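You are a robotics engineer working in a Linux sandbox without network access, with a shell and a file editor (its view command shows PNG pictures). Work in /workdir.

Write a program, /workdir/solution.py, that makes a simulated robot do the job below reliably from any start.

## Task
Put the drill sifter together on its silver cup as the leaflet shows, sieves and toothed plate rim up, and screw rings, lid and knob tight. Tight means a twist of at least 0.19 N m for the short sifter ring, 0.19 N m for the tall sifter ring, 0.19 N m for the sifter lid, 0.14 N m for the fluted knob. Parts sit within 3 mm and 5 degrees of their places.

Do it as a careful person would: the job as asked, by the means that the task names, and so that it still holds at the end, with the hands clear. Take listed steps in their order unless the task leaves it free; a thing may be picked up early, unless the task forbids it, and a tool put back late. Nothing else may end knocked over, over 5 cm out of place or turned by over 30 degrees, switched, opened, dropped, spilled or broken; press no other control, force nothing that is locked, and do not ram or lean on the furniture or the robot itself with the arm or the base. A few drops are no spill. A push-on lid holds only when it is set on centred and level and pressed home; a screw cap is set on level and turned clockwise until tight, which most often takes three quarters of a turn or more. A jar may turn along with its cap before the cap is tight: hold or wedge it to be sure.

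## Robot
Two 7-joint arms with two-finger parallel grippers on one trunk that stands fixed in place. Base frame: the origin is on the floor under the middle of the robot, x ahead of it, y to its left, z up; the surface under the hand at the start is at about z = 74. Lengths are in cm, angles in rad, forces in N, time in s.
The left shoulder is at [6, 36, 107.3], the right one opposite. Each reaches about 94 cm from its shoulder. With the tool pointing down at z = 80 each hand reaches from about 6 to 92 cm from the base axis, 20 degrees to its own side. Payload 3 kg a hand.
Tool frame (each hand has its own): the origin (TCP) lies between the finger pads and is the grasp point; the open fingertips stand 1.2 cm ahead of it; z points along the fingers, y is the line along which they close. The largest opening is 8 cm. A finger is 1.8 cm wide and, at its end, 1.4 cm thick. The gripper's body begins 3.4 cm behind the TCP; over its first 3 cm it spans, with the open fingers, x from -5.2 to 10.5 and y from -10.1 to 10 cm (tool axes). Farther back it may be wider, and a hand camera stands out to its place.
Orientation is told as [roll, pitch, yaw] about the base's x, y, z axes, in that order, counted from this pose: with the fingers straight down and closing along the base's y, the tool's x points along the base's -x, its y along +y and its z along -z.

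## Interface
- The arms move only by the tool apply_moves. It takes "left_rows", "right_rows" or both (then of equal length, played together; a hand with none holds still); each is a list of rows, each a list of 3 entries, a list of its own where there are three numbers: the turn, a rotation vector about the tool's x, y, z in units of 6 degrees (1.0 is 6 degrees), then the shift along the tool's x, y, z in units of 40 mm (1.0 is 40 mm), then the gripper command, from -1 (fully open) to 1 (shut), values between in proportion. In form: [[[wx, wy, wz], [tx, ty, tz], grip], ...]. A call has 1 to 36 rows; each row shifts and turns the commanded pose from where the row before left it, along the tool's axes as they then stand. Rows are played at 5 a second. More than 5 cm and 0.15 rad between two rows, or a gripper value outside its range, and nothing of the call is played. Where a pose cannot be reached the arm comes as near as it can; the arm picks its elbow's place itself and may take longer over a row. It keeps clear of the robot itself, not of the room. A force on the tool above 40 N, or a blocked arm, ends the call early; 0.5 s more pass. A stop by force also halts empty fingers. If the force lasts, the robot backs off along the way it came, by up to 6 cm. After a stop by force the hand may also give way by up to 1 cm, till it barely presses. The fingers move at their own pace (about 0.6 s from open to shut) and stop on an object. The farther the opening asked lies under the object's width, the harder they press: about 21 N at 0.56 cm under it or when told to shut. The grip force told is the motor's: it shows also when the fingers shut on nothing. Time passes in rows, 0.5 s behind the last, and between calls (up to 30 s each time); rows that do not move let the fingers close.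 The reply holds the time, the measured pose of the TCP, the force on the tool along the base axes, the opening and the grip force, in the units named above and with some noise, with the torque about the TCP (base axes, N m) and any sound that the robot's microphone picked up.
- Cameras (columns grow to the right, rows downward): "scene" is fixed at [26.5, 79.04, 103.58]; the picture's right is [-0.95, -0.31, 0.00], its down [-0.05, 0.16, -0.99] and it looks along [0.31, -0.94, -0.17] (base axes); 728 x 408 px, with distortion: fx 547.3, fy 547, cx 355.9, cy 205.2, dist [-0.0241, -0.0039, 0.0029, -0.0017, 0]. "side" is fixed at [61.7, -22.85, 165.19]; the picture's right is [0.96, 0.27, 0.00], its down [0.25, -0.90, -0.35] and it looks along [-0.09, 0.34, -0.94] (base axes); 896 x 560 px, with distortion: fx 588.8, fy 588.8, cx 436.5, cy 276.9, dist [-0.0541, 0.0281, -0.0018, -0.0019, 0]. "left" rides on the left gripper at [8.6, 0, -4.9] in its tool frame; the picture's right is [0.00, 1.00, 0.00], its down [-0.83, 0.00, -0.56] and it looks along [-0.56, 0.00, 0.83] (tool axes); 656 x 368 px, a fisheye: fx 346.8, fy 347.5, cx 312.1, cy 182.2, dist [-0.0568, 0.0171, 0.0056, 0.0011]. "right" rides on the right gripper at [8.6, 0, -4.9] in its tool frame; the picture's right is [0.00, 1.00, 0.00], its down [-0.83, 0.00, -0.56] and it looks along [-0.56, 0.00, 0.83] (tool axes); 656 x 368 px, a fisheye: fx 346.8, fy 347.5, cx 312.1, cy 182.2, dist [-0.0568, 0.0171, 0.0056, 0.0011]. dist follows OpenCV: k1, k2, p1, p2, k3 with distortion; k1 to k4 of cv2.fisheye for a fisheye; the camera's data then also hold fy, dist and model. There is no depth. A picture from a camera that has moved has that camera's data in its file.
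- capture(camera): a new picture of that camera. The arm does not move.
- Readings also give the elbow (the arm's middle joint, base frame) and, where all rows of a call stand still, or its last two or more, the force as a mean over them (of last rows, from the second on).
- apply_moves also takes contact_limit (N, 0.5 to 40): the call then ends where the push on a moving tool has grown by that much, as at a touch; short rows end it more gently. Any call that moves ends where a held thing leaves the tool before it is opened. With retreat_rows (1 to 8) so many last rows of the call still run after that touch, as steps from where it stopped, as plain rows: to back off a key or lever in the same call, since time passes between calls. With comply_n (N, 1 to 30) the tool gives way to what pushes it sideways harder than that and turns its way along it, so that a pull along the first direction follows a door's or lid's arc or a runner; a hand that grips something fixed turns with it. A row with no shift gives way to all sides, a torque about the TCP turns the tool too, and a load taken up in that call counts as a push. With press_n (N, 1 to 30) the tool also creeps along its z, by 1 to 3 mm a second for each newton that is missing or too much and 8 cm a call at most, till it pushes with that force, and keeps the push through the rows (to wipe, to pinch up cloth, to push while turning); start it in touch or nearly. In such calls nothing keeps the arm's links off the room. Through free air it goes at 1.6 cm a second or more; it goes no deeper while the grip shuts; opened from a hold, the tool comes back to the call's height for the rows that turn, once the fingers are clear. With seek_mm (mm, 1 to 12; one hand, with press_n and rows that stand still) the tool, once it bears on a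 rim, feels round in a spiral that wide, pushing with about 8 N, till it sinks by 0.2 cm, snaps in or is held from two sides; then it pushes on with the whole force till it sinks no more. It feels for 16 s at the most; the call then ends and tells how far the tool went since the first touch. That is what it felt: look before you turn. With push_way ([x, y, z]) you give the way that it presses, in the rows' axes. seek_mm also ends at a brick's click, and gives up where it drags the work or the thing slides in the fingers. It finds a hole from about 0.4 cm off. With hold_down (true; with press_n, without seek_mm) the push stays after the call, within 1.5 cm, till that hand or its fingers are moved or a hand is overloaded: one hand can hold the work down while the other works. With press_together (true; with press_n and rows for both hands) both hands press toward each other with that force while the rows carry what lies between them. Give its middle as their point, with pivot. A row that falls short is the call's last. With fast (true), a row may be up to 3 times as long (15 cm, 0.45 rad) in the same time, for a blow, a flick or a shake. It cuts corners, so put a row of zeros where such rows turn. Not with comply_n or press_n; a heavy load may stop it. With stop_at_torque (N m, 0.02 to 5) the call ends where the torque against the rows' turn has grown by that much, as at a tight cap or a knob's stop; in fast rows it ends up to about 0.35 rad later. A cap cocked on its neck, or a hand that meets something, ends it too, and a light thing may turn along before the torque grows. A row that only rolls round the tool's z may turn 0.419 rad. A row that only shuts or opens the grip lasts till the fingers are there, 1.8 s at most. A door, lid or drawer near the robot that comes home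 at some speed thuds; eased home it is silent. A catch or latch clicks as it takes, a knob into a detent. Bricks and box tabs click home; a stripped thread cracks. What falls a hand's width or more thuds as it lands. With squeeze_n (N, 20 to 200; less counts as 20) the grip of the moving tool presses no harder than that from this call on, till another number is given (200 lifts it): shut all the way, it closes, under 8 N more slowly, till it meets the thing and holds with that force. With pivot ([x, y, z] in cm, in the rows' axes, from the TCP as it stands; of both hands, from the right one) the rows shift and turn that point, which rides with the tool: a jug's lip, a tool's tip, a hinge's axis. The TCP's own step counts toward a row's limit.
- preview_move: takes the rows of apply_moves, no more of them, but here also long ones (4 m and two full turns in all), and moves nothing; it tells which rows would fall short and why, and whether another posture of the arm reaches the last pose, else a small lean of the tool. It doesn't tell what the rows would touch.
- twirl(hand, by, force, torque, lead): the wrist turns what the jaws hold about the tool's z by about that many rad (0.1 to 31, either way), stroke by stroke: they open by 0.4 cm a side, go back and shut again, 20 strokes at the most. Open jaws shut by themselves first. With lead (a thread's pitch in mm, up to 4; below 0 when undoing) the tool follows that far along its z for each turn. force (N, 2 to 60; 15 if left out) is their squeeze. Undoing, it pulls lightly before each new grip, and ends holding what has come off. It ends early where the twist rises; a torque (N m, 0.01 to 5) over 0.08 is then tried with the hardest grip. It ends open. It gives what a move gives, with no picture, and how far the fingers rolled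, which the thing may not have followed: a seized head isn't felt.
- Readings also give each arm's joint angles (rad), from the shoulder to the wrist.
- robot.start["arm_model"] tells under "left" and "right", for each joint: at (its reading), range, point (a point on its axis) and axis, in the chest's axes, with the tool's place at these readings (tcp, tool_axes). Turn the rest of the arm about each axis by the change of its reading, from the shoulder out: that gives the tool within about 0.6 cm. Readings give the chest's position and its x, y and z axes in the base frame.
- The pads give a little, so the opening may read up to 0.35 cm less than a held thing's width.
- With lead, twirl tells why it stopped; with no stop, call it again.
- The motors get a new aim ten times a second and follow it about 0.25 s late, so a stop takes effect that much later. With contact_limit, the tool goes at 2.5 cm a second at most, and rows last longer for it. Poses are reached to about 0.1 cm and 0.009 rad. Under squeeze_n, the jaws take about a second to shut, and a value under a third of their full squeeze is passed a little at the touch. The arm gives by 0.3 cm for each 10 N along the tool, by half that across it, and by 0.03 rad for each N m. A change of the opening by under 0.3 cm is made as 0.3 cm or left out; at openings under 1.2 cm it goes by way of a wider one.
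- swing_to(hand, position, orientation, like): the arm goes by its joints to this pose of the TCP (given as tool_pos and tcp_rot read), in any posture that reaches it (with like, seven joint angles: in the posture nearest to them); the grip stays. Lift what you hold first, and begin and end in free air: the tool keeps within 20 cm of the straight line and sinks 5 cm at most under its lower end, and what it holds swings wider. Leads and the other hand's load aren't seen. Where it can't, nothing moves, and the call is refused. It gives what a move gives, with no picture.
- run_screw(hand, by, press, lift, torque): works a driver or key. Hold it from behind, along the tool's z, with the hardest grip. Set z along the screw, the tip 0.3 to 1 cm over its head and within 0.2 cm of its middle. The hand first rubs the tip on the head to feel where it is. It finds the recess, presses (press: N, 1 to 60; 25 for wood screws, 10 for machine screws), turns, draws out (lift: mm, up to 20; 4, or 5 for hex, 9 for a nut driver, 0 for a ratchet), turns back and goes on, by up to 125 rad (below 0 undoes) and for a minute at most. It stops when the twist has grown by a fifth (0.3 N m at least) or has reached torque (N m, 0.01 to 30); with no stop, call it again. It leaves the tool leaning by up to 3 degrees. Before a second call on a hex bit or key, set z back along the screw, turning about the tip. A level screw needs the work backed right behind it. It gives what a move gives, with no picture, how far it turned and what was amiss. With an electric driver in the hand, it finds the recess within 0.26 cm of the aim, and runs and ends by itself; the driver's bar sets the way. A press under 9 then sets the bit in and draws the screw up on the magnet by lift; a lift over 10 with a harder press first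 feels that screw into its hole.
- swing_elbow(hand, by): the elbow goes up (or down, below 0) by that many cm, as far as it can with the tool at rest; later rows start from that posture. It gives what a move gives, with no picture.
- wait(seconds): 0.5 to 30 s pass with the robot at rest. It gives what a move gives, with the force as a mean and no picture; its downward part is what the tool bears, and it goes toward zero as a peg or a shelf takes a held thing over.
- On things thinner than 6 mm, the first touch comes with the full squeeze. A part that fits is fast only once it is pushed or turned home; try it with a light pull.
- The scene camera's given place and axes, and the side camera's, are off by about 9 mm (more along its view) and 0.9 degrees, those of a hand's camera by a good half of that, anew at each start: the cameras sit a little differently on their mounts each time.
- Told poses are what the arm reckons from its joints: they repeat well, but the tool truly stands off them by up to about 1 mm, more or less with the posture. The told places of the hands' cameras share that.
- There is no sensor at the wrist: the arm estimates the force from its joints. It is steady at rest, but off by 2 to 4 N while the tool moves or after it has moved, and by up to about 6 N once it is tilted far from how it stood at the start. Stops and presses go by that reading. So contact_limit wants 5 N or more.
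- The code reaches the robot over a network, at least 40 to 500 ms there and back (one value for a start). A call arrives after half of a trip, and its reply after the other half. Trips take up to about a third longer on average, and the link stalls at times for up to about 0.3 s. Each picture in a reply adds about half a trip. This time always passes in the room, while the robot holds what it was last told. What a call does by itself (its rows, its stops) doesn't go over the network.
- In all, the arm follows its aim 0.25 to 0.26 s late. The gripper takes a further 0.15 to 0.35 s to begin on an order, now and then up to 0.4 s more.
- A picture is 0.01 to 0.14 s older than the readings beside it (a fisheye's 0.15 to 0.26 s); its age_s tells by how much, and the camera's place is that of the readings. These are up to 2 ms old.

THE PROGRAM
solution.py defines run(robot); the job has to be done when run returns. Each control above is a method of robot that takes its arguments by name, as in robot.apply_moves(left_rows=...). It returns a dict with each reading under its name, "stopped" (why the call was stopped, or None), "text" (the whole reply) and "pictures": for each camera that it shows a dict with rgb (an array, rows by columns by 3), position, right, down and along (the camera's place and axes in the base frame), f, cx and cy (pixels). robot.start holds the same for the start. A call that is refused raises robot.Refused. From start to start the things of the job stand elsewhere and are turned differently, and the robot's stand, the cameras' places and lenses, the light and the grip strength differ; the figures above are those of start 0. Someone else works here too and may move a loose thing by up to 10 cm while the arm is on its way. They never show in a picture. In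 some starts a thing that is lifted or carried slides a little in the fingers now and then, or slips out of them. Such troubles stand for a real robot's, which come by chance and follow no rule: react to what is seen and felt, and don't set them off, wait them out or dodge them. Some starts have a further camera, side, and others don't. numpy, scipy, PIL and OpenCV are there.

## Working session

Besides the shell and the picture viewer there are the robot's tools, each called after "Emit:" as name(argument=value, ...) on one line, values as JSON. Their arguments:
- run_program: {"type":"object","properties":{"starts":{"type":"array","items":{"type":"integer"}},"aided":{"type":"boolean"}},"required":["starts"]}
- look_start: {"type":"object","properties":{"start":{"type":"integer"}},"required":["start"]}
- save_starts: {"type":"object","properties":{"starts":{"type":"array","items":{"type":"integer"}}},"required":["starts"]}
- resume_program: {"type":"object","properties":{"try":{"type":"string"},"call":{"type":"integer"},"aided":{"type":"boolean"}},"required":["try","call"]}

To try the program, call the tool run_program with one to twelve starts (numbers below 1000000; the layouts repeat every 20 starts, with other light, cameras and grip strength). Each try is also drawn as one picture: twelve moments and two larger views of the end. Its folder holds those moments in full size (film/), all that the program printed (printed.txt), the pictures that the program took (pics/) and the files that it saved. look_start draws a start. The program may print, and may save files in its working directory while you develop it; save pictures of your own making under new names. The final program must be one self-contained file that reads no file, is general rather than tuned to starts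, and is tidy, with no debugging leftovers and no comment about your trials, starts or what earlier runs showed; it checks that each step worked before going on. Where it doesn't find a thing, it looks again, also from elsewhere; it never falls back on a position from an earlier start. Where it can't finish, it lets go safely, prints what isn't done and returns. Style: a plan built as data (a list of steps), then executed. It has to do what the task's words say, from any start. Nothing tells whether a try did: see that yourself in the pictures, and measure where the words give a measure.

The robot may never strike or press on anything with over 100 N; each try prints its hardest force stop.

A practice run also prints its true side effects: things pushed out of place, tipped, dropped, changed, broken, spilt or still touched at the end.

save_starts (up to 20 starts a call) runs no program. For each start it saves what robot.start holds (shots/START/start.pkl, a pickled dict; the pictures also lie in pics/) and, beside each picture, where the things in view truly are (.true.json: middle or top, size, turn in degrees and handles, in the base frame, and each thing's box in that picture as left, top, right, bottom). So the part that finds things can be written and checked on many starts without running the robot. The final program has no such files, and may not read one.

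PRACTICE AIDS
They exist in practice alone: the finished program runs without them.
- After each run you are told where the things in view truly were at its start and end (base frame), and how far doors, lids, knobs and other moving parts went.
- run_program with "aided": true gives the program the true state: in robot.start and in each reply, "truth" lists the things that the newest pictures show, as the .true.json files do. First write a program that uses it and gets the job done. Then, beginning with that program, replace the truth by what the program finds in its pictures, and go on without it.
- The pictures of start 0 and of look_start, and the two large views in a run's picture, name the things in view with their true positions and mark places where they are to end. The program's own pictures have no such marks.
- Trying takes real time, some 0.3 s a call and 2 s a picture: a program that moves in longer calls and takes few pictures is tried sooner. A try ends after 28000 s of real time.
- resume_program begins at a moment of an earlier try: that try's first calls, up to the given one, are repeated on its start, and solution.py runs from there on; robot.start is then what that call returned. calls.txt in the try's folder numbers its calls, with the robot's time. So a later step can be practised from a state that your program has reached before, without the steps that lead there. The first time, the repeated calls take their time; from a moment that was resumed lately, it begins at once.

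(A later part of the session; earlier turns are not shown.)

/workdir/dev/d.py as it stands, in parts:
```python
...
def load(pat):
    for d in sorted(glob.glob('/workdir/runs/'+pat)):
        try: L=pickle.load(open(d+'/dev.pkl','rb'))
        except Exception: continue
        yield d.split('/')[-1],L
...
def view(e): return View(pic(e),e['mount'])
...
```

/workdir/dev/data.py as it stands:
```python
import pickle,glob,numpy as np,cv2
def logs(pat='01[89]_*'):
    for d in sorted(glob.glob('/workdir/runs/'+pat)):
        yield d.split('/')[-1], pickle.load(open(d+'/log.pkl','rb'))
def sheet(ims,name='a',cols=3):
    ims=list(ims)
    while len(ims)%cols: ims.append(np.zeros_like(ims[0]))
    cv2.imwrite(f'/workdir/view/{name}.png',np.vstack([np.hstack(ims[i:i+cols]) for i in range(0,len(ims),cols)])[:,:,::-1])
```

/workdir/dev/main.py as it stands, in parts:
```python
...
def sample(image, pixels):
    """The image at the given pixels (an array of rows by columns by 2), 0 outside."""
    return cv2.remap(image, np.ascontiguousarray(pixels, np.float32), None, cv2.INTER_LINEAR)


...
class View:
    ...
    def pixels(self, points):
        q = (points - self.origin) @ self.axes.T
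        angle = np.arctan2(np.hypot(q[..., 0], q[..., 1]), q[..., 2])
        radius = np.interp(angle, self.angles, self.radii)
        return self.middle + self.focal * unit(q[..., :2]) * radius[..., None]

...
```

Emit:
run_program(starts=[53,54,47,4,14,16,21,23,27,31,35,37], aided=true)

```text
start 53: the program ran to its end; ended at 587 s after 349 calls; force stops 0; side effects: none; picture: runs/032_start53/film.png
truly, at the start (base frame, cm): sifter cup middle [51.2, -17.4, 76.0], turned -27.0 degrees; fine sieve middle [40.3, 4.9, 74.6], turned -178.0 degrees; coarse sieve middle [51.4, 20.1, 74.6], turned 91.0 degrees; toothed plate middle [40.4, 13.5, 74.6], turned 166.0 degrees; short sifter ring middle [61.9, 10.8, 75.5], turned -79.0 degrees; tall sifter ring middle [60.0, 20.6, 76.0], turned -167.0 degrees; sifter lid middle [50.8, 6.7, 75.4], turned 69.0 degrees; fluted knob middle [48.5, 13.5, 75.0], turned 3.0 degrees; leaflet middle [77.0, 0.4, 87.3], turned -91.0 degrees; teal t-shirt middle [52.6, -56.0, 76.4], its own corners (two of the hem, then the upper outer ends) [[51.9, -53.0, 74.1], [50.7, -55.2, 74.1], [54.9, -60.9, 74.1], [44.6, -54.4, 74.7]], the middle of its top edge [58.7, -55.9, 75.0], 23% lying open
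truly, at the end (base frame, cm): sifter cup middle [54.9, -17.6, 76.0], turned -44.0 degrees; fine sieve middle [54.9, -17.7, 78.2], turned 151.0 degrees; coarse sieve middle [54.9, -17.7, 80.6], turned -98.0 degrees; toothed plate middle [54.9, -17.7, 84.0], turned 54.0 degrees; short sifter ring middle [54.9, -17.6, 79.0], turned -80.0 degrees; tall sifter ring middle [54.9, -17.6, 81.9], turned 5.0 degrees; sifter lid middle [54.9, -17.6, 84.6], turned -36.0 degrees; fluted knob middle [54.9, -17.6, 86.1], turned -30.0 degrees; teal t-shirt middle [52.6, -56.0, 76.4], its own corners (two of the hem, then the upper outer ends) [[51.9, -53.0, 74.1], [50.7, -55.2, 74.1], [54.9, -60.9, 74.1], [44.6, -54.4, 74.7]], the middle of its top edge [58.7, -55.9, 75.0], 23% lying open
END shor+0 tall+7 lid+6 knob+0 ['cup', 'fine ', 'short', 'coars', 'tall ', 'tooth', 'lid', 'knob'] troubles 0

start 54: the program ran to its end; ended at 687 s after 372 calls; force stops 0; side effects: none; picture: runs/032_start54/film.png
truly, at the start (base frame, cm): sifter cup middle [55.4, 17.1, 76.0], turned -91.0 degrees; fine sieve middle [50.9, -3.9, 74.6], turned 76.0 degrees; coarse sieve middle [65.4, -6.4, 74.6], turned 169.0 degrees; toothed plate middle [53.8, 25.7, 74.6], turned 106.0 degrees; short sifter ring middle [61.8, 2.5, 75.5], turned -74.0 degrees; tall sifter ring middle [72.7, 22.8, 76.0], turned 27.0 degrees; sifter lid middle [59.4, -15.2, 75.4], turned 70.0 degrees; fluted knob middle [73.1, 8.2, 75.0], turned 71.0 degrees; teal t-shirt middle [62.6, -56.0, 76.4], its own corners (two of the hem, then the upper outer ends) [[61.9, -53.0, 74.1], [60.7, -55.2, 74.1], [64.9, -60.9, 74.1], [54.6, -54.4, 74.7]], the middle of its top edge [68.7, -55.9,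 75.0], 23% lying open; leaflet middle [88.0, 6.6, 87.3], turned -90.0 degrees
truly, at the end (base frame, cm): sifter cup middle [54.8, 8.2, 76.0], turned 136.0 degrees; fine sieve middle [54.8, 8.2, 78.2], turned -48.0 degrees; coarse sieve middle [54.8, 8.2, 80.6], turned 147.0 degrees; toothed plate middle [54.8, 8.2, 84.0], turned 169.0 degrees; short sifter ring middle [54.8, 8.2, 79.0], turned 126.0 degrees; tall sifter ring middle [54.8, 8.2, 81.9], turned -38.0 degrees; sifter lid middle [54.8, 8.2, 84.6], turned 131.0 degrees; fluted knob middle [54.8, 8.2, 86.1], turned 9.0 degrees; teal t-shirt middle [62.6, -56.0, 76.4], its own corners (two of the hem, then the upper outer ends) [[61.9, -53.0, 74.1], [60.7, -55.2, 74.1], [64.9, -60.9, 74.1], [54.6, -54.4, 74.7]], the middle of its top edge [68.7, -55.9, 75.0], 23% lying open
END shor+6 tall+5 lid+6 knob-12 ['cup', 'fine ', 'short', 'coars', 'tall ', 'tooth', 'lid', 'knob'] troubles 0

start 47: the program ran to its end; ended at 693 s after 342 calls; force stops 0; side effects: none; picture: runs/032_start47/film.png
truly, at the start (base frame, cm): sifter cup middle [43.2, 5.4, 76.0], turned -27.0 degrees; fine sieve middle [49.7, -15.0, 74.6], turned -122.0 degrees; coarse sieve middle [54.8, 22.4, 74.6], turned 100.0 degrees; toothed plate middle [55.4, 30.6, 74.6], turned -135.0 degrees; short sifter ring middle [44.0, 22.7, 75.5], turned 15.0 degrees; tall sifter ring middle [60.7, 14.3, 76.0], turned -10.0 degrees; sifter lid middle [46.9, -5.1, 75.4], turned 21.0 degrees; fluted knob middle [61.1, 5.3, 75.0], turned 69.0 degrees; leaflet middle [77.0, 5.0, 87.3], turned -93.0 degrees
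truly, at the end (base frame, cm): sifter cup middle [43.0, 6.8, 76.0], turned -131.0 degrees; fine sieve middle [43.1, 6.9, 78.2], turned 145.0 degrees; coarse sieve middle [43.0, 6.8, 80.6], turned 49.0 degrees; toothed plate middle [43.0, 6.8, 84.0], turned -149.0 degrees; short sifter ring middle [43.0, 6.8, 79.0], turned -78.0 degrees; tall sifter ring middle [43.0, 6.8, 81.9], turned -88.0 degrees; sifter lid middle [43.0, 6.8, 84.6], turned 8.0 degrees; fluted knob middle [43.0, 6.8, 86.1], turned 76.0 degrees; teal t-shirt middle [52.6, -51.0, 76.4], its own corners (two of the hem, then the upper outer ends) [[51.9, -48.0, 74.1], [50.7, -50.2, 74.1], [54.9, -55.9, 74.1], [44.6, -49.4, 74.7]], the middle of its top edge [58.7, -50.9, 75.0], 23% lying open
END shor+6 tall+6 lid+6 knob+13 ['cup', 'fine ', 'short', 'coars', 'tall ', 'tooth', 'lid', 'knob'] troubles 0

start 4: the program ran to its end; ended at 632 s after 348 calls; force stops 0; side effects: none; picture: runs/032_start4/film.png
truly, at the start (base frame, cm): sifter cup middle [53.1, -18.4, 76.0], turned -111.0 degrees; fine sieve middle [52.6, 13.6, 74.6], turned 153.0 degrees; coarse sieve middle [66.8, 16.8, 74.6], turned -126.0 degrees; toothed plate middle [67.2, 6.5, 74.6], turned -106.0 degrees; short sifter ring middle [52.4, -4.4, 75.5], turned 83.0 degrees; tall sifter ring middle [66.2, 25.4, 76.0], turned 60.0 degrees; sifter lid middle [62.1, -8.8, 75.4], turned 5.0 degrees; fluted knob middle [59.0, 8.2, 75.0], turned 75.0 degrees; leaflet middle [85.1, 6.2, 87.3], turned -91.0 degrees; teal t-shirt middle [62.6, -61.0, 76.4], its own corners (two of the hem, then the upper outer ends) [[61.9, -58.0, 74.1], [60.7, -60.2, 74.1], [64.9, -65.9, 74.1], [54.6, -59.4, 74.7]],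 the middle of its top edge [68.7, -60.9, 75.0], 23% lying open
truly, at the end (base frame, cm): sifter cup middle [58.3, -18.6, 76.0], turned -92.0 degrees; fine sieve middle [58.3, -18.7, 78.2], turned 175.0 degrees; coarse sieve middle [58.4, -18.6, 80.6], turned 5.0 degrees; toothed plate middle [58.4, -18.6, 84.0], turned 144.0 degrees; short sifter ring middle [58.3, -18.6, 79.0], turned 85.0 degrees; tall sifter ring middle [58.3, -18.6, 81.9], turned -160.0 degrees; sifter lid middle [58.3, -18.6, 84.6], turned -115.0 degrees; fluted knob middle [58.3, -18.6, 86.1], turned 19.0 degrees; teal t-shirt middle [62.6, -61.0, 76.4], its own corners (two of the hem, then the upper outer ends) [[61.9, -58.0, 74.1], [60.7, -60.2, 74.1], [64.9, -65.9, 74.1], [54.6, -59.4, 74.7]], the middle of its top edge [68.7, -60.9, 75.0], 23% lying open
END shor+2 tall+5 lid+6 knob+0 ['cup', 'fine ', 'short', 'coars', 'tall ', 'tooth', 'lid', 'knob'] troubles 0

start 14: the program ran to its end; ended at 611 s after 348 calls; force stops 0; side effects: none; picture: runs/032_start14/film.png
truly, at the start (base frame, cm): sifter cup middle [55.4, 17.1, 76.0], turned -91.0 degrees; fine sieve middle [50.9, -3.9, 74.6], turned 76.0 degrees; coarse sieve middle [65.4, -6.4, 74.6], turned 169.0 degrees; toothed plate middle [53.8, 25.8, 74.6], turned 106.0 degrees; short sifter ring middle [61.8, 2.5, 75.5], turned -74.0 degrees; tall sifter ring middle [72.7, 22.8, 76.0], turned 27.0 degrees; sifter lid middle [59.4, -15.2, 75.4], turned 70.0 degrees; fluted knob middle [73.1, 8.2, 75.0], turned 71.0 degrees
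truly, at the end (base frame, cm): sifter cup middle [51.8, 14.7, 76.0], turned 119.0 degrees; fine sieve middle [51.8, 14.7, 78.2], turned -74.0 degrees; coarse sieve middle [51.8, 14.7, 80.6], turned 67.0 degrees; toothed plate middle [51.7, 14.7, 84.0], turned 123.0 degrees; short sifter ring middle [51.8, 14.7, 79.0], turned 103.0 degrees; tall sifter ring middle [51.8, 14.7, 81.9], turned -91.0 degrees; sifter lid middle [51.8, 14.7, 84.6], turned 58.0 degrees; fluted knob middle [51.8, 14.7, 86.1], turned 48.0 degrees; teal t-shirt middle [62.6, -56.0, 76.4], its own corners (two of the hem, then the upper outer ends) [[61.9, -53.0, 74.1], [60.7, -55.2, 74.1], [65.0, -60.9, 74.1], [54.6, -54.3, 74.7]], the middle of its top edge [68.7, -55.9, 75.0], 23% lying open
END shor+5 tall+5 lid+8 knob+4 ['cup', 'fine ', 'short', 'coars', 'tall ', 'tooth', 'lid', 'knob'] troubles 0

start 16: the program ran to its end; ended at 702 s after 400 calls; force stops 0; side effects: none; picture: runs/032_start16/film.png
truly, at the start (base frame, cm): sifter cup middle [59.8, -15.5, 76.0], turned -47.0 degrees; fine sieve middle [73.5, -24.0, 74.6], turned 117.0 degrees; coarse sieve middle [42.1, 16.5, 74.6], turned 18.0 degrees; toothed plate middle [61.7, 12.5, 74.6], turned 139.0 degrees; short sifter ring middle [47.3, -6.8, 75.5], turned -148.0 degrees; tall sifter ring middle [52.0, 15.8, 76.0], turned 84.0 degrees; sifter lid middle [55.4, 2.8, 75.4], turned -29.0 degrees; fluted knob middle [67.6, 5.1, 75.0], turned -179.0 degrees; leaflet middle [82.2, 2.6, 87.3], turned -90.0 degrees; teal t-shirt middle [57.6, -61.0, 76.4], its own corners (two of the hem, then the upper outer ends) [[56.9, -58.0, 74.1], [55.7, -60.2, 74.1], [59.9, -65.9, 74.1], [49.6, -59.4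, 74.7]], the middle of its top edge [63.7, -60.9, 75.0], 23% lying open
truly, at the end (base frame, cm): sifter cup middle [66.2, -14.6, 76.0], turned 72.0 degrees; fine sieve middle [66.2, -14.6, 78.2], turned -80.0 degrees; coarse sieve middle [66.2, -14.6, 80.6], turned -126.0 degrees; toothed plate middle [66.2, -14.6, 84.0], turned -13.0 degrees; short sifter ring middle [66.2, -14.6, 79.0], turned -31.0 degrees; tall sifter ring middle [66.2, -14.6, 81.9], turned -81.0 degrees; sifter lid middle [66.2, -14.6, 84.6], turned -161.0 degrees; fluted knob middle [66.2, -14.6, 86.1], turned 119.0 degrees; teal t-shirt middle [57.6, -61.0, 76.4], its own corners (two of the hem, then the upper outer ends) [[56.9, -58.0, 74.1], [55.7, -60.2, 74.1], [59.9, -65.9, 74.1], [49.6, -59.4, 74.7]], the middle of its top edge [63.7, -60.9, 75.0], 23% lying open
END shor+0 tall+2 lid+7 knob+0 ['cup', 'fine ', 'short', 'coars', 'tall ', 'tooth', 'lid', 'knob'] troubles 0

start 21: the program ran to its end; ended at 569 s after 327 calls; force stops 0; side effects: none; picture: runs/032_start21/film.png
truly, at the start (base frame, cm): sifter cup middle [53.7, 4.1, 76.0], turned -106.0 degrees; fine sieve middle [51.0, -24.5, 74.6], turned -57.0 degrees; coarse sieve middle [45.9, 10.3, 74.6], turned -174.0 degrees; toothed plate middle [35.6, 18.6, 74.6], turned 25.0 degrees; short sifter ring middle [50.8, -4.9, 75.5], turned -179.0 degrees; tall sifter ring middle [50.1, 20.4, 76.0], turned -79.0 degrees; sifter lid middle [32.8, -28.0, 75.4], turned 25.0 degrees; fluted knob middle [39.8, -1.7, 75.0], turned -82.0 degrees; leaflet middle [70.4, -1.9, 87.3], turned -92.0 degrees; teal t-shirt middle [47.6, -61.0, 76.4], its own corners (two of the hem, then the upper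 outer ends) [[46.9, -58.0, 74.1], [45.7, -60.2, 74.1], [49.9, -65.9, 74.1], [39.6, -59.4, 74.7]], the middle of its top edge [53.7, -60.9, 75.0], 23% lying open
truly, at the end (base frame, cm): sifter cup middle [44.2, -17.9, 76.0], turned 29.0 degrees; fine sieve middle [44.2, -17.9, 78.2], turned 102.0 degrees; coarse sieve middle [44.2, -17.9, 80.6], turned 45.0 degrees; toothed plate middle [44.2, -17.9, 84.0], turned -56.0 degrees; short sifter ring middle [44.2, -17.9, 79.0], turned -25.0 degrees; tall sifter ring middle [44.2, -17.9, 81.9], turned 132.0 degrees; sifter lid middle [44.2, -17.9, 84.6], turned -27.0 degrees; fluted knob middle [44.2, -17.9, 86.1], turned -77.0 degrees; teal t-shirt middle [47.6, -61.0, 76.4], its own corners (two of the hem, then the upper outer ends) [[46.9, -58.0, 74.1], [45.7, -60.2, 74.1], [49.9, -65.9, 74.1], [39.6, -59.4, 74.7]], the middle of its top edge [53.7, -60.9, 75.0], 23% lying open
END shor+2 tall+6 lid+7 knob+0 ['cup', 'fine ', 'short', 'coars', 'tall ', 'tooth', 'lid', 'knob'] troubles 0

start 23: the program ran to its end; ended at 228 s after 131 calls; force stops 0; side effects: none; picture: runs/032_start23/film.png
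truly, at the start (base frame, cm): sifter cup middle [68.5, 18.1, 76.0], turned -172.0 degrees; fine sieve middle [70.8, 9.6, 74.6], turned 32.0 degrees; coarse sieve middle [53.9, 6.9, 74.6], turned -67.0 degrees; toothed plate middle [54.4, 36.4, 74.6], turned 83.0 degrees; short sifter ring middle [65.4, -12.7, 75.5], turned -138.0 degrees; tall sifter ring middle [72.8, 36.8, 76.0], turned 118.0 degrees; sifter lid middle [51.2, 23.7, 75.4], turned -107.0 degrees; fluted knob middle [59.0, 25.1, 75.0], turned -23.0 degrees
truly, at the end (base frame, cm): sifter cup middle [66.6, 1.1, 76.8], turned -94.0 degrees; fine sieve middle [51.9, -8.0, 74.6], turned 3.0 degrees; coarse sieve middle [53.9, 6.9, 74.6], turned -67.0 degrees; toothed plate middle [54.4, 36.4, 74.6], turned 83.0 degrees; short sifter ring middle [65.4, -12.7, 75.5], turned -138.0 degrees; tall sifter ring middle [72.8, 36.8, 76.0], turned 118.0 degrees; sifter lid middle [51.2, 23.7, 75.4], turned -107.0 degrees; fluted knob middle [59.0, 25.1, 75.0], turned -23.0 degrees; teal t-shirt middle [62.6, -46.0, 76.4], its own corners (two of the hem, then the upper outer ends) [[61.9, -43.0, 74.1], [60.7, -45.2, 74.1], [64.9, -50.9, 74.1], [54.6, -44.4, 74.7]], the middle of its top edge [68.7, -45.9, 75.0], 23% lying open
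END ['cup'] troubles 8

start 27: the program ran to its end; ended at 706 s after 335 calls; force stops 0; side effects: none; picture: runs/032_start27/film.png
truly, at the start (base frame, cm): sifter cup middle [43.2, 5.4, 76.0], turned -27.0 degrees; fine sieve middle [49.7, -15.0, 74.6], turned -122.0 degrees; coarse sieve middle [54.8, 22.4, 74.6], turned 100.0 degrees; toothed plate middle [55.4, 30.6, 74.6], turned -135.0 degrees; short sifter ring middle [44.0, 22.7, 75.5], turned 15.0 degrees; tall sifter ring middle [60.7, 14.3, 76.0], turned -10.0 degrees; sifter lid middle [46.9, -5.1, 75.4], turned 21.0 degrees; fluted knob middle [61.1, 5.3, 75.0], turned 69.0 degrees; leaflet middle [77.0, 5.0, 87.3], turned -93.0 degrees
truly, at the end (base frame, cm): sifter cup middle [48.3, 5.7, 76.0], turned -123.0 degrees; fine sieve middle [48.3, 5.7, 78.2], turned 135.0 degrees; coarse sieve middle [48.3, 5.7, 80.6], turned 74.0 degrees; toothed plate middle [48.3, 5.7, 84.0], turned -138.0 degrees; short sifter ring middle [48.3, 5.7, 79.0], turned -79.0 degrees; tall sifter ring middle [48.3, 5.7, 81.9], turned -83.0 degrees; sifter lid middle [48.3, 5.7, 84.6], turned 57.0 degrees; fluted knob middle [48.3, 5.7, 86.1], turned 91.0 degrees; teal t-shirt middle [52.6, -51.0, 76.4], its own corners (two of the hem, then the upper outer ends) [[51.9, -48.0, 74.1], [50.7, -50.2, 74.1], [54.9, -55.9, 74.1], [44.6, -49.4, 74.7]], the middle of its top edge [58.7, -50.9, 75.0], 23% lying open
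END shor+5 tall+6 lid+10 knob-1 ['cup', 'fine ', 'short', 'coars', 'tall ', 'tooth', 'lid', 'knob'] troubles 0

start 31: the program ran to its end; ended at 648 s after 333 calls; force stops 0; side effects: none; picture: runs/032_start31/film.png
truly, at the start (base frame, cm): sifter cup middle [64.3, -8.0, 76.0], turned 92.0 degrees; fine sieve middle [54.9, -22.6, 74.6], turned 164.0 degrees; coarse sieve middle [56.8, 22.0, 74.6], turned -45.0 degrees; toothed plate middle [66.3, 15.7, 74.6], turned 119.0 degrees; short sifter ring middle [62.0, 0.9, 75.5], turned 94.0 degrees; tall sifter ring middle [54.9, 10.9, 76.0], turned 31.0 degrees; sifter lid middle [52.6, -4.9, 75.4], turned -109.0 degrees; fluted knob middle [47.2, 9.3, 75.0], turned -85.0 degrees; leaflet middle [82.9, 7.8, 87.3], turned -89.0 degrees
truly, at the end (base frame, cm): sifter cup middle [60.1, -11.3, 76.0], turned -136.0 degrees; fine sieve middle [60.1, -11.2, 78.2], turned -64.0 degrees; coarse sieve middle [60.1, -11.3, 80.6], turned 179.0 degrees; toothed plate middle [60.1, -11.3, 84.0], turned -6.0 degrees; short sifter ring middle [60.1, -11.3, 79.0], turned -134.0 degrees; tall sifter ring middle [60.1, -11.3, 81.9], turned -116.0 degrees; sifter lid middle [60.1, -11.3, 84.6], turned 174.0 degrees; fluted knob middle [60.1, -11.3, 86.1], turned -94.0 degrees; teal t-shirt middle [57.6, -61.0, 76.4], its own corners (two of the hem, then the upper outer ends) [[56.9, -58.0, 74.1], [55.7, -60.2, 74.1], [60.0, -65.9, 74.1], [49.6, -59.3, 74.7]], the middle of its top edge [63.7, -60.9, 75.0], 23% lying open
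END shor+4 tall+5 lid+6 knob+0 ['cup', 'fine ', 'short', 'coars', 'tall ', 'tooth', 'lid', 'knob'] troubles 0

start 35: the program ran to its end; ended at 748 s after 357 calls; force stops 0; side effects: none; picture: runs/032_start35/film.png
truly, at the start (base frame, cm): sifter cup middle [63.8, -31.1, 76.0], turned 61.0 degrees; fine sieve middle [63.1, -13.7, 74.6], turned -2.0 degrees; coarse sieve middle [57.2, 7.2, 74.6], turned 107.0 degrees; toothed plate middle [48.2, 2.7, 74.6], turned 14.0 degrees; short sifter ring middle [56.8, 15.5, 75.5], turned 26.0 degrees; tall sifter ring middle [61.9, 25.0, 76.0], turned -25.0 degrees; sifter lid middle [55.5, -16.9, 75.4], turned 169.0 degrees; fluted knob middle [56.3, -5.7, 75.0], turned -143.0 degrees; leaflet middle [77.2, -0.6, 87.3], turned -90.0 degrees; teal t-shirt middle [52.6, -66.0, 76.4], its own corners (two of the hem, then the upper outer ends) [[51.9, -63.0, 74.1], [50.7, -65.2, 74.1], [54.9, -70.9, 74.1], [44.6, -64.4, 74.7]], the middle of its top edge [58.7, -65.9, 75.0], 23% lying open
truly, at the end (base frame, cm): sifter cup middle [43.4, -11.7, 76.0], turned -38.0 degrees; fine sieve middle [43.4, -11.7, 78.2], turned -81.0 degrees; coarse sieve middle [43.4, -11.8, 80.6], turned 42.0 degrees; toothed plate middle [43.4, -11.8, 84.0], turned -2.0 degrees; short sifter ring middle [43.4, -11.7, 79.0], turned -118.0 degrees; tall sifter ring middle [43.4, -11.7, 81.9], turned 129.0 degrees; sifter lid middle [43.4, -11.7, 84.6], turned -180.0 degrees; fluted knob middle [43.4, -11.7, 86.1], turned -167.0 degrees; teal t-shirt middle [52.6, -66.0, 76.4], its own corners (two of the hem, then the upper outer ends) [[51.9, -63.0, 74.1], [50.7, -65.2, 74.1], [54.9, -70.9, 74.1],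 [44.6, -64.4, 74.7]], the middle of its top edge [58.7, -65.9, 75.0], 23% lying open
END shor+1 tall+5 lid+9 knob+4 ['cup', 'fine ', 'short', 'coars', 'tall ', 'tooth', 'lid', 'knob'] troubles 1

start 37: the program ran to its end; ended at 609 s after 357 calls; force stops 0; side effects: none; picture: runs/032_start37/film.png
truly, at the start (base frame, cm): sifter cup middle [68.0, 19.2, 76.0], turned 108.0 degrees; fine sieve middle [64.3, -17.6, 74.6], turned -40.0 degrees; coarse sieve middle [62.8, 37.6, 74.6], turned 173.0 degrees; toothed plate middle [63.1, 5.5, 74.6], turned 65.0 degrees; short sifter ring middle [54.0, -1.6, 75.5], turned 48.0 degrees; tall sifter ring middle [64.5, 30.0, 76.0], turned 170.0 degrees; sifter lid middle [58.9, 21.7, 75.4], turned 177.0 degrees; fluted knob middle [70.4, -3.2, 75.0], turned -11.0 degrees; leaflet middle [85.7, 13.1, 87.3], turned -97.0 degrees
truly, at the end (base frame, cm): sifter cup middle [54.8, 11.4, 76.0], turned -136.0 degrees; coarse sieve middle [54.8, 11.4, 80.6], turned 7.0 degrees; toothed plate middle [54.7, 11.4, 84.0], turned 5.0 degrees; short sifter ring middle [54.8, 11.4, 79.0], turned 170.0 degrees; tall sifter ring middle [54.8, 11.4, 81.9], turned -25.0 degrees; sifter lid middle [54.8, 11.4, 84.6], turned 117.0 degrees; fluted knob middle [54.8, 11.4, 86.1], turned -33.0 degrees; teal t-shirt middle [62.6, -46.0, 76.4], its own corners (two of the hem, then the upper outer ends) [[61.9, -43.0, 74.1], [60.7, -45.2, 74.1], [65.0, -50.9, 74.1], [54.6, -44.3, 74.7]], the middle of its top edge [68.7, -45.9, 75.0], 23% lying open
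END shor+4 tall+5 lid+7 knob+1 ['cup', 'fine ', 'short', 'coars', 'tall ', 'tooth', 'lid', 'knob'] troubles 1
```

```bash
cd /workdir/dev; cp ../solution.py old/sol_032.py; cut -c1-230 ../runs/032_start23/dev.txt | head -60; for s in 35 37; do echo == $s; grep -B4 -A6 "^put_on\|^screw" ../runs/032_start$s/dev.txt | cut -c1-200; done; grep -h "swing" ../runs/032*/dev.txt; tail -14 ../runs/032_start47/dev.txt | cut -c1-200
```

```text
[9 t12] survey True short[65.5, -13.0]e0.3 lid[51.5, 23.4]e0.4 coars[54.2, 6.6]e0.4 fine [70.8, 9.2]e0.4 tooth[54.6, 36.0]e0.4 tall [73.1, 36.5]e0.4 cup[68.5, 17.8]e0.3 knob[59.2, 24.8]e0.4
[19 t29] cal left [0.08, 0.05, -0.05] [0.19, 0.0, -0.23]
[30 t48] cal right [-0.0, -0.08, 0.33] [0.17, -0.32, -0.12]
[35 t63] grip left cup [68.45, 18.01, 74.0] cup[68.5, 18.1] z74.0 t0 y-171 w 5.57 lean -0.0 pitch 0.0
   ! call 36 ['set_down', 'travel', 'move'] stopped in row 10 (left hand): the held thing left the tool; the commanded pose is now the measured one []
put_on: what the left hand held has slipped out
   ^ call 37 ['let_go', 'note']: sifter cup in hand [-1.37, 7.47, -6.16, 0.0] -> [-1.33, 7.43, -10.11, 0.0]
[38 t69] release ['let_go', '<lambda>'] [57.38, 0.62, 86.07, -0.75, 0.0, -0.0]
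[46 t78] survey True short[65.4, -13.0]e0.3 lid[51.2, 23.4]e0.3 coars[54.0, 6.6]e0.3 fine [70.8, 9.3]e0.3 tooth[54.5, 36.1]e0.4 tall [72.8, 36.6]e0.2 cup[61.3, 6.9]e0.2 knob[59.1, 24.9]e0.2
[50 t90] grip left cup [61.35, 6.92, 74.0] cup[61.4, 7.0] z74.0 t0 y-168 w 5.5 lean 0.0 pitch 0.0
   ^ call 51 ['move', 'note']: sifter cup in hand [-1.33, 7.43, -10.11, 0.0] -> [3.63, 7.42, -5.36, 6.0]
   ! call 51 ['set_down', 'travel', 'move'] stopped in row 7 (left hand): the held thing left the tool; the commanded pose is now the measured one []
put_on: what the left hand held has slipped out
   ^ call 52 ['let_go', 'note']: sifter cup in hand [3.63, 7.42, -5.36, 6.0] -> [3.6, 7.43, -9.3, 6.0]
[53 t95] release ['let_go', '<lambda>'] [58.84, -1.83, 86.07, -0.75, -0.0, -0.01]
[61 t105] survey True short[65.4, -12.9]e0.2 lid[51.3, 23.5]e0.3 coars[54.0, 6.7]e0.3 fine [70.8, 9.5]e0.1 tooth[54.4, 36.1]e0.3 tall [72.9, 36.6]e0.2 cup[67.1, 0.6]e0.7 knob[59.1, 24.9]e0.2
put_on: the stack is not where it was
[72 t122] survey True short[65.4, -12.9]e0.2 lid[51.3, 23.4]e0.3 coars[54.0, 6.7]e0.3 fine [70.7, 9.4]e0.2 tooth[54.5, 36.1]e0.3 tall [72.9, 36.6]e0.2 cup[67.1, 0.9]e0.6 knob[59.1, 24.9]e0.2
put_on: the stack is not where it was
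[83 t139] survey True short[65.4, -12.9]e0.2 lid[51.3, 23.5]e0.2 coars[54.0, 6.7]e0.3 fine [70.8, 9.5]e0.1 tooth[54.4, 36.1]e0.3 tall [72.9, 36.6]e0.2 cup[67.0, 1.0]e0.4 knob[59.1, 24.9]e0.2
put_on: the stack is not where it was
[94 t156] survey True short[65.4, -12.9]e0.2 lid[51.3, 23.5]e0.2 coars[54.0, 6.7]e0.2 fine [70.7, 9.4]e0.2 tooth[54.4, 36.1]e0.3 tall [72.8, 36.6]e0.2 cup[67.1, 1.0]e0.5 knob[59.1, 24.9]e0.2
put_on: the stack is not where it was
[105 t173] survey True short[65.5, -13.0]e0.3 lid[51.3, 23.5]e0.2 coars[54.1, 6.6]e0.4 fine [70.7, 9.2]e0.4 tooth[54.5, 36.1]e0.3 tall [72.9, 36.6]e0.2 cup[67.1, 0.9]e0.6 knob[59.1, 24.9]e0.2
put_on: the stack is not where it was
[116 t190] survey True short[65.4, -13.0]e0.3 lid[51.3, 23.3]e0.4 coars[54.0, 6.5]e0.4 fine [70.7, 9.5]e0.1 tooth[54.5, 36.1]e0.3 tall [72.9, 36.6]e0.3 cup[67.2, 0.9]e0.6 knob[59.1, 24.9]e0.2
[122 t203] grip left fine sieve [70.88, 9.45, 74.0] fine s[70.8, 9.5] z74.0 t0 y33 w 4.29 lean -0.0 pitch 0.0
put_on: the stack is not where it was
[129 t222] release ['set_down', '<lambda>'] [51.94, -8.15, 76.03, -0.54, -0.0, -0.0]
not done: put_on fine sieve
not done: put_on short ring
not done: screw_tight short ring
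not done: put_on coarse sieve
not done: put_on tall ring
not done: screw_tight tall ring
not done: put_on toothed plate
not done: put_on lid
not done: screw_tight lid
not done: put_on knob
not done: screw_tight knob
END ['cup']
== 35
[51 t102] sits True [43.92, -12.05] fine s[43.9, -12.2] z77.6 t0 y23
[51 t102] PUT fine s[43.9, -12.2] z77.6 t0 y23 site [43.92, -12.05] cup[44.0, -12.2] z74.0 t0 y66
[57 t113] grip right short ring [56.81, 15.63, 74.0] short [56.8, 15.6] z74.0 t0 y25 w 5.54 lean 0.0 pitch 0.0
   ! call 58 ['look_at_stack', 'travel', 'move'] stopped in row 7 (right hand): the held thing left the tool; the commanded pose is now the measured one []
put_on: what the right hand held has slipped out
   ^ call 59 ['let_go', 'note']: short sifter ring in hand [8.56, -1.8, -6.05, 0.0] -> [8.65, -1.81, -10.18, 0.0]
[60 t118] release ['let_go', '<lambda>'] [45.2, 9.94, 85.64, 0.77, 0.0, -0.0]
[68 t130] survey True short[52.6, 14.8]e0.2U lid[55.4, -16.6]e0.4 coars[57.1, 7.3]e0.2 tooth[48.1, 2.8]e0.1 tall [61.9, 25.2]e0.2 cup[44.0, -11.7]e0.5 knob[56.3, -5.5]e0.2
[78 t148] examined short ring [52.68, 14.86, 75.52] [0.0, -0.01, 1.0] [52.7, 14.7, 75.5] short [52.7, 14.7] z74.0 t0 y22
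[84 t167] grip right short ring [52.71, 14.83, 74.0] short [52.6, 14.7] z74.0 t0 y22 w 5.54 lean 0.0 pitch 0.0
   ^ call 85 ['move', 'note']: short sifter ring in hand [8.65, -1.81, -10.18, 0.0] -> [-0.11, 0.05, -0.59, 0.0]
== 37
[19 t26] cal left [0.04, -0.04, 0.16] [0.18, 0.88, 0.39]
[30 t43] cal right [-0.15, 0.29, -0.27] [-0.56, -0.0, 0.2]
[35 t56] grip left cup [68.08, 19.23, 74.0] cup[68.0, 19.2] z74.0 t0 y108 w 5.56 lean 0.0 pitch 0.0
   ! call 36 ['set_down', 'travel', 'move'] stopped in row 5 (left hand): the held thing left the tool; the commanded pose is now the measured one []
put_on: what the left hand held has slipped out
   ^ call 37 ['let_go', 'note']: sifter cup in hand [-0.34, 7.08, -6.15, 0.0] -> [-0.34, 7.05, -10.14, 0.0]
[38 t60] release ['let_go', '<lambda>'] [66.4, 13.72, 86.11, -0.34, 0.0, -0.01]
[46 t68] survey True short[54.1, -1.4]e0.2 lid[58.8, 21.8]e0.2 coars[62.8, 37.7]e0.1 fine [64.1, -17.5]e0.2 tooth[63.1, 5.7]e0.2 tall [64.5, 30.1]e0.1 cup[68.4, 20.6]e0.1 knob[70.5, -3.1]e0.1
[50 t80] grip left cup [68.48, 20.41, 74.0] cup[68.4, 20.4] z74.0 t0 y103 w 5.54 lean 0.01 pitch 0.0
   ^ call 51 ['move', 'note']: sifter cup in hand [-0.34, 7.05, -10.14, 0.0] -> [-0.09, 0.01, -0.56, 0.0]
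[53 t88] release ['set_down', '<lambda>'] [51.97, 11.96, 76.65, -0.46, -0.01, -0.01]
   swing call 181 [1.854, -0.654, -1.29, 2.028, -0.641, 1.367, -0.005] -> [-0.4, -0.792, 0.005, 2.642, 0.005, 1.286, -0.398] None [34.98, -48.0, 112.03]
[274 t551] PUT knob[42.9, 6.9] z85.7 t0 y67 site [42.75, 7.05] cup[42.9, 6.9] z74.0 t0 y-128
[280 t564]   s22 a5.2 r5.20 h0.49 turned5.2 knob+63 e [0.1, -0.1] cupyaw -128.0 0.25 
[286 t578]   s22 a5.2 r5.20 h0.39 turned10.4 knob+125 e [0.1, -0.1] cupyaw -128.0 0.25 
[292 t592]   s22 a5.2 r5.20 h0.31 turned15.6 knob-172 e [0.1, -0.1] cupyaw -129.0 0.25 
[298 t606]   s22 a5.2 r5.20 h0.25 turned20.8 knob-111 e [0.1, -0.1] cupyaw -129.0 0.25 
[304 t621]   s22 a5.2 r5.20 h0.15 turned26.0 knob-49 e [0.1, -0.1] cupyaw -129.0 0.25 
[310 t636]   s22 a5.2 r5.20 h0.08 turned31.2 knob+14 e [0.0, -0.1] cupyaw -129.0 0.25 
[316 t650]   s22 a5.2 r5.20 h-0.01 turned36.4 knob+77 e [0.0, -0.1] cupyaw -130.0 0.25 
[322 t661]   s22 a1.3 r1.30 h-0.02 turned37.7 knob+22 e [0.1, -0.1] cupyaw -130.0 0.25 
[328 t670]   s29 a1.0 r0.23 h0.02 turned37.9 knob+18 e [0.1, -0.0] cupyaw -130.0 0.21 T
[334 t680]   s29 a1.0 r1.00 h-0.04 turned38.9 knob+14 e [0.1, -0.0] cupyaw -131.0  
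[340 t688]   s29 a1.0 r0.03 h0.01 turned39.0 knob+13 e [0.0, -0.1] cupyaw -131.0 0.21 T
[340 t688] DONE knob[43.0, 6.8] z85.1 t0 y76 shor+6 tall+6 lid+6 knob+13 site [42.96, 6.91] cup[43.0, 6.8] z74.0 t0 y-131
END shor+6 tall+6 lid+6 knob+13 ['cup', 'fine ', 'short', 'coars', 'tall ', 'tooth', 'lid', 'knob']
```

View /workdir/runs/032_start23/film.png

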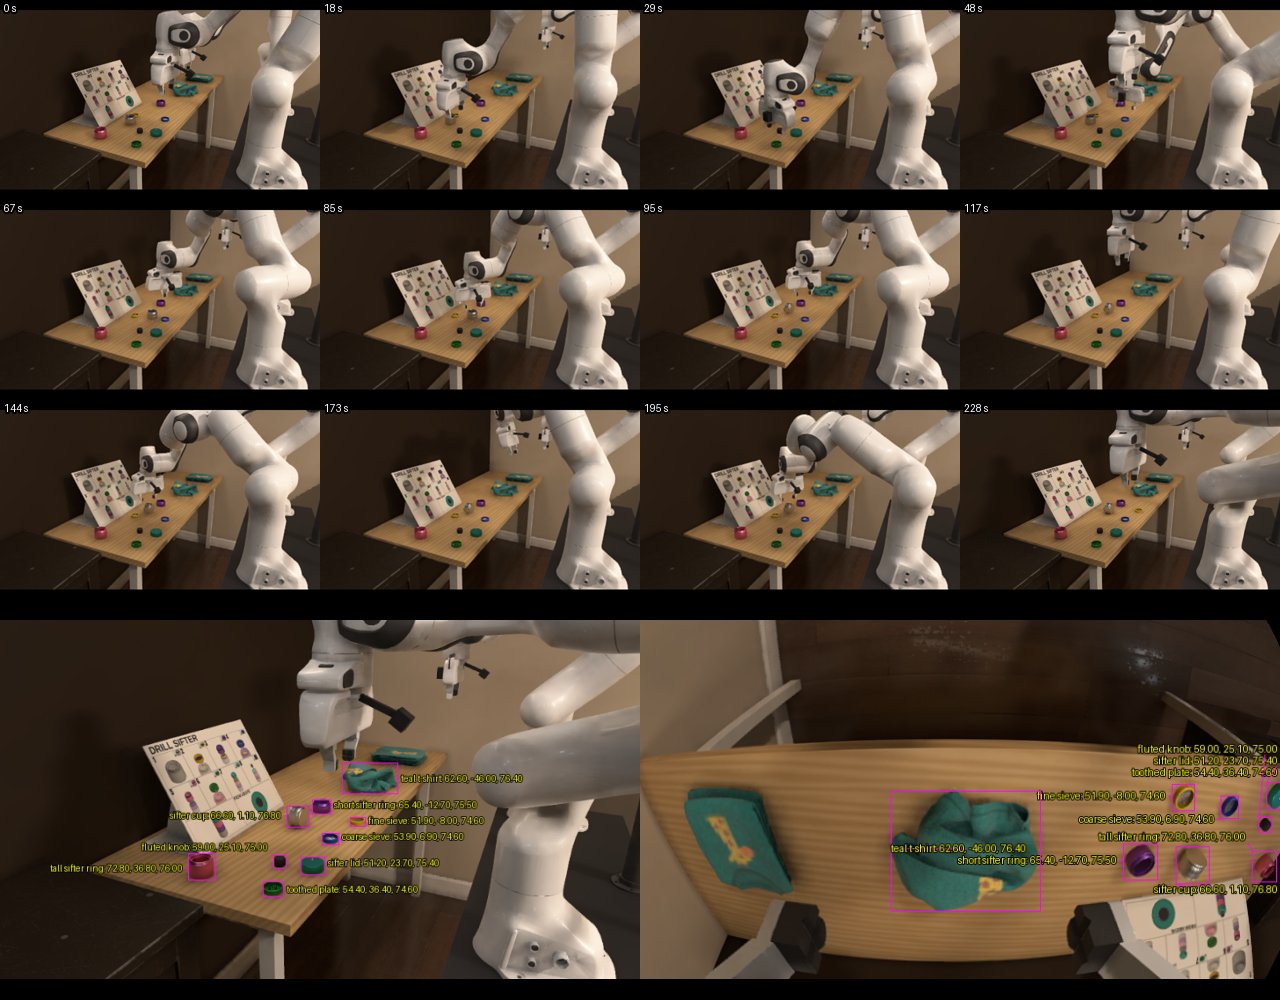

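```bash
cd /workdir/dev; cat > u35.py <<'E'
from d import *
ims=[]
for name,L in load('032_start23'):
    for e in L:
        if e['kind']=='pic' and e['n'] in (34,49,57,59,61,63,65,124):
            v=view(e); t=e['T']['sifter cup']; c=v.pixels(np.array(t['centre'],float)); print(e['n'],e['at'],t['centre'],t['tilt'],t['yaw'],c.round())
            half=int(4.5*347/np.linalg.norm(t['centre']-v.origin)); 
            gx,gy=np.meshgrid(np.linspace(-half,half,400)+c[0],np.linspace(-half,half,400)+c[1]); px=np.dstack([gx,gy])
            im=np.clip(sample(v.rgb,px)*300,0,255).astype(np.uint8); cv2.putText(im,str(e['n']),(5,15),0,.5,(255,255,255)); ims.append(im)
print(t)
sheet(ims[:8],'a',4)
E
python u35.py
```

```text
57 ['_run_code', 'recover', 'look_over'] [66.6, 1.1, 76.8] 90 -94.0 [173. 187.]
59 ['_run_code', 'recover', 'look_over'] [66.6, 1.1, 76.8] 90 -94.0 [412. 187.]
61 ['_run_code', 'recover', 'look_over'] [66.6, 1.1, 76.8] 90 -94.0 [405. 297.]
63 ['put_on', 'seat', 'look_at_stack'] [66.6, 1.1, 76.8] 90 -94.0 [316. 190.]
124 ['put_on', 'seat', 'look_at_stack'] [66.6, 1.1, 76.8] 90 -94.0 [312. 131.]
{'name': 'sifter cup', 'centre': [66.6, 1.1, 76.8], 'size': [5.6, 5.6, 4.1], 'yaw': -94.0, 'tilt': 90, 'foot_top_z': [73.3, 80.3]}
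```

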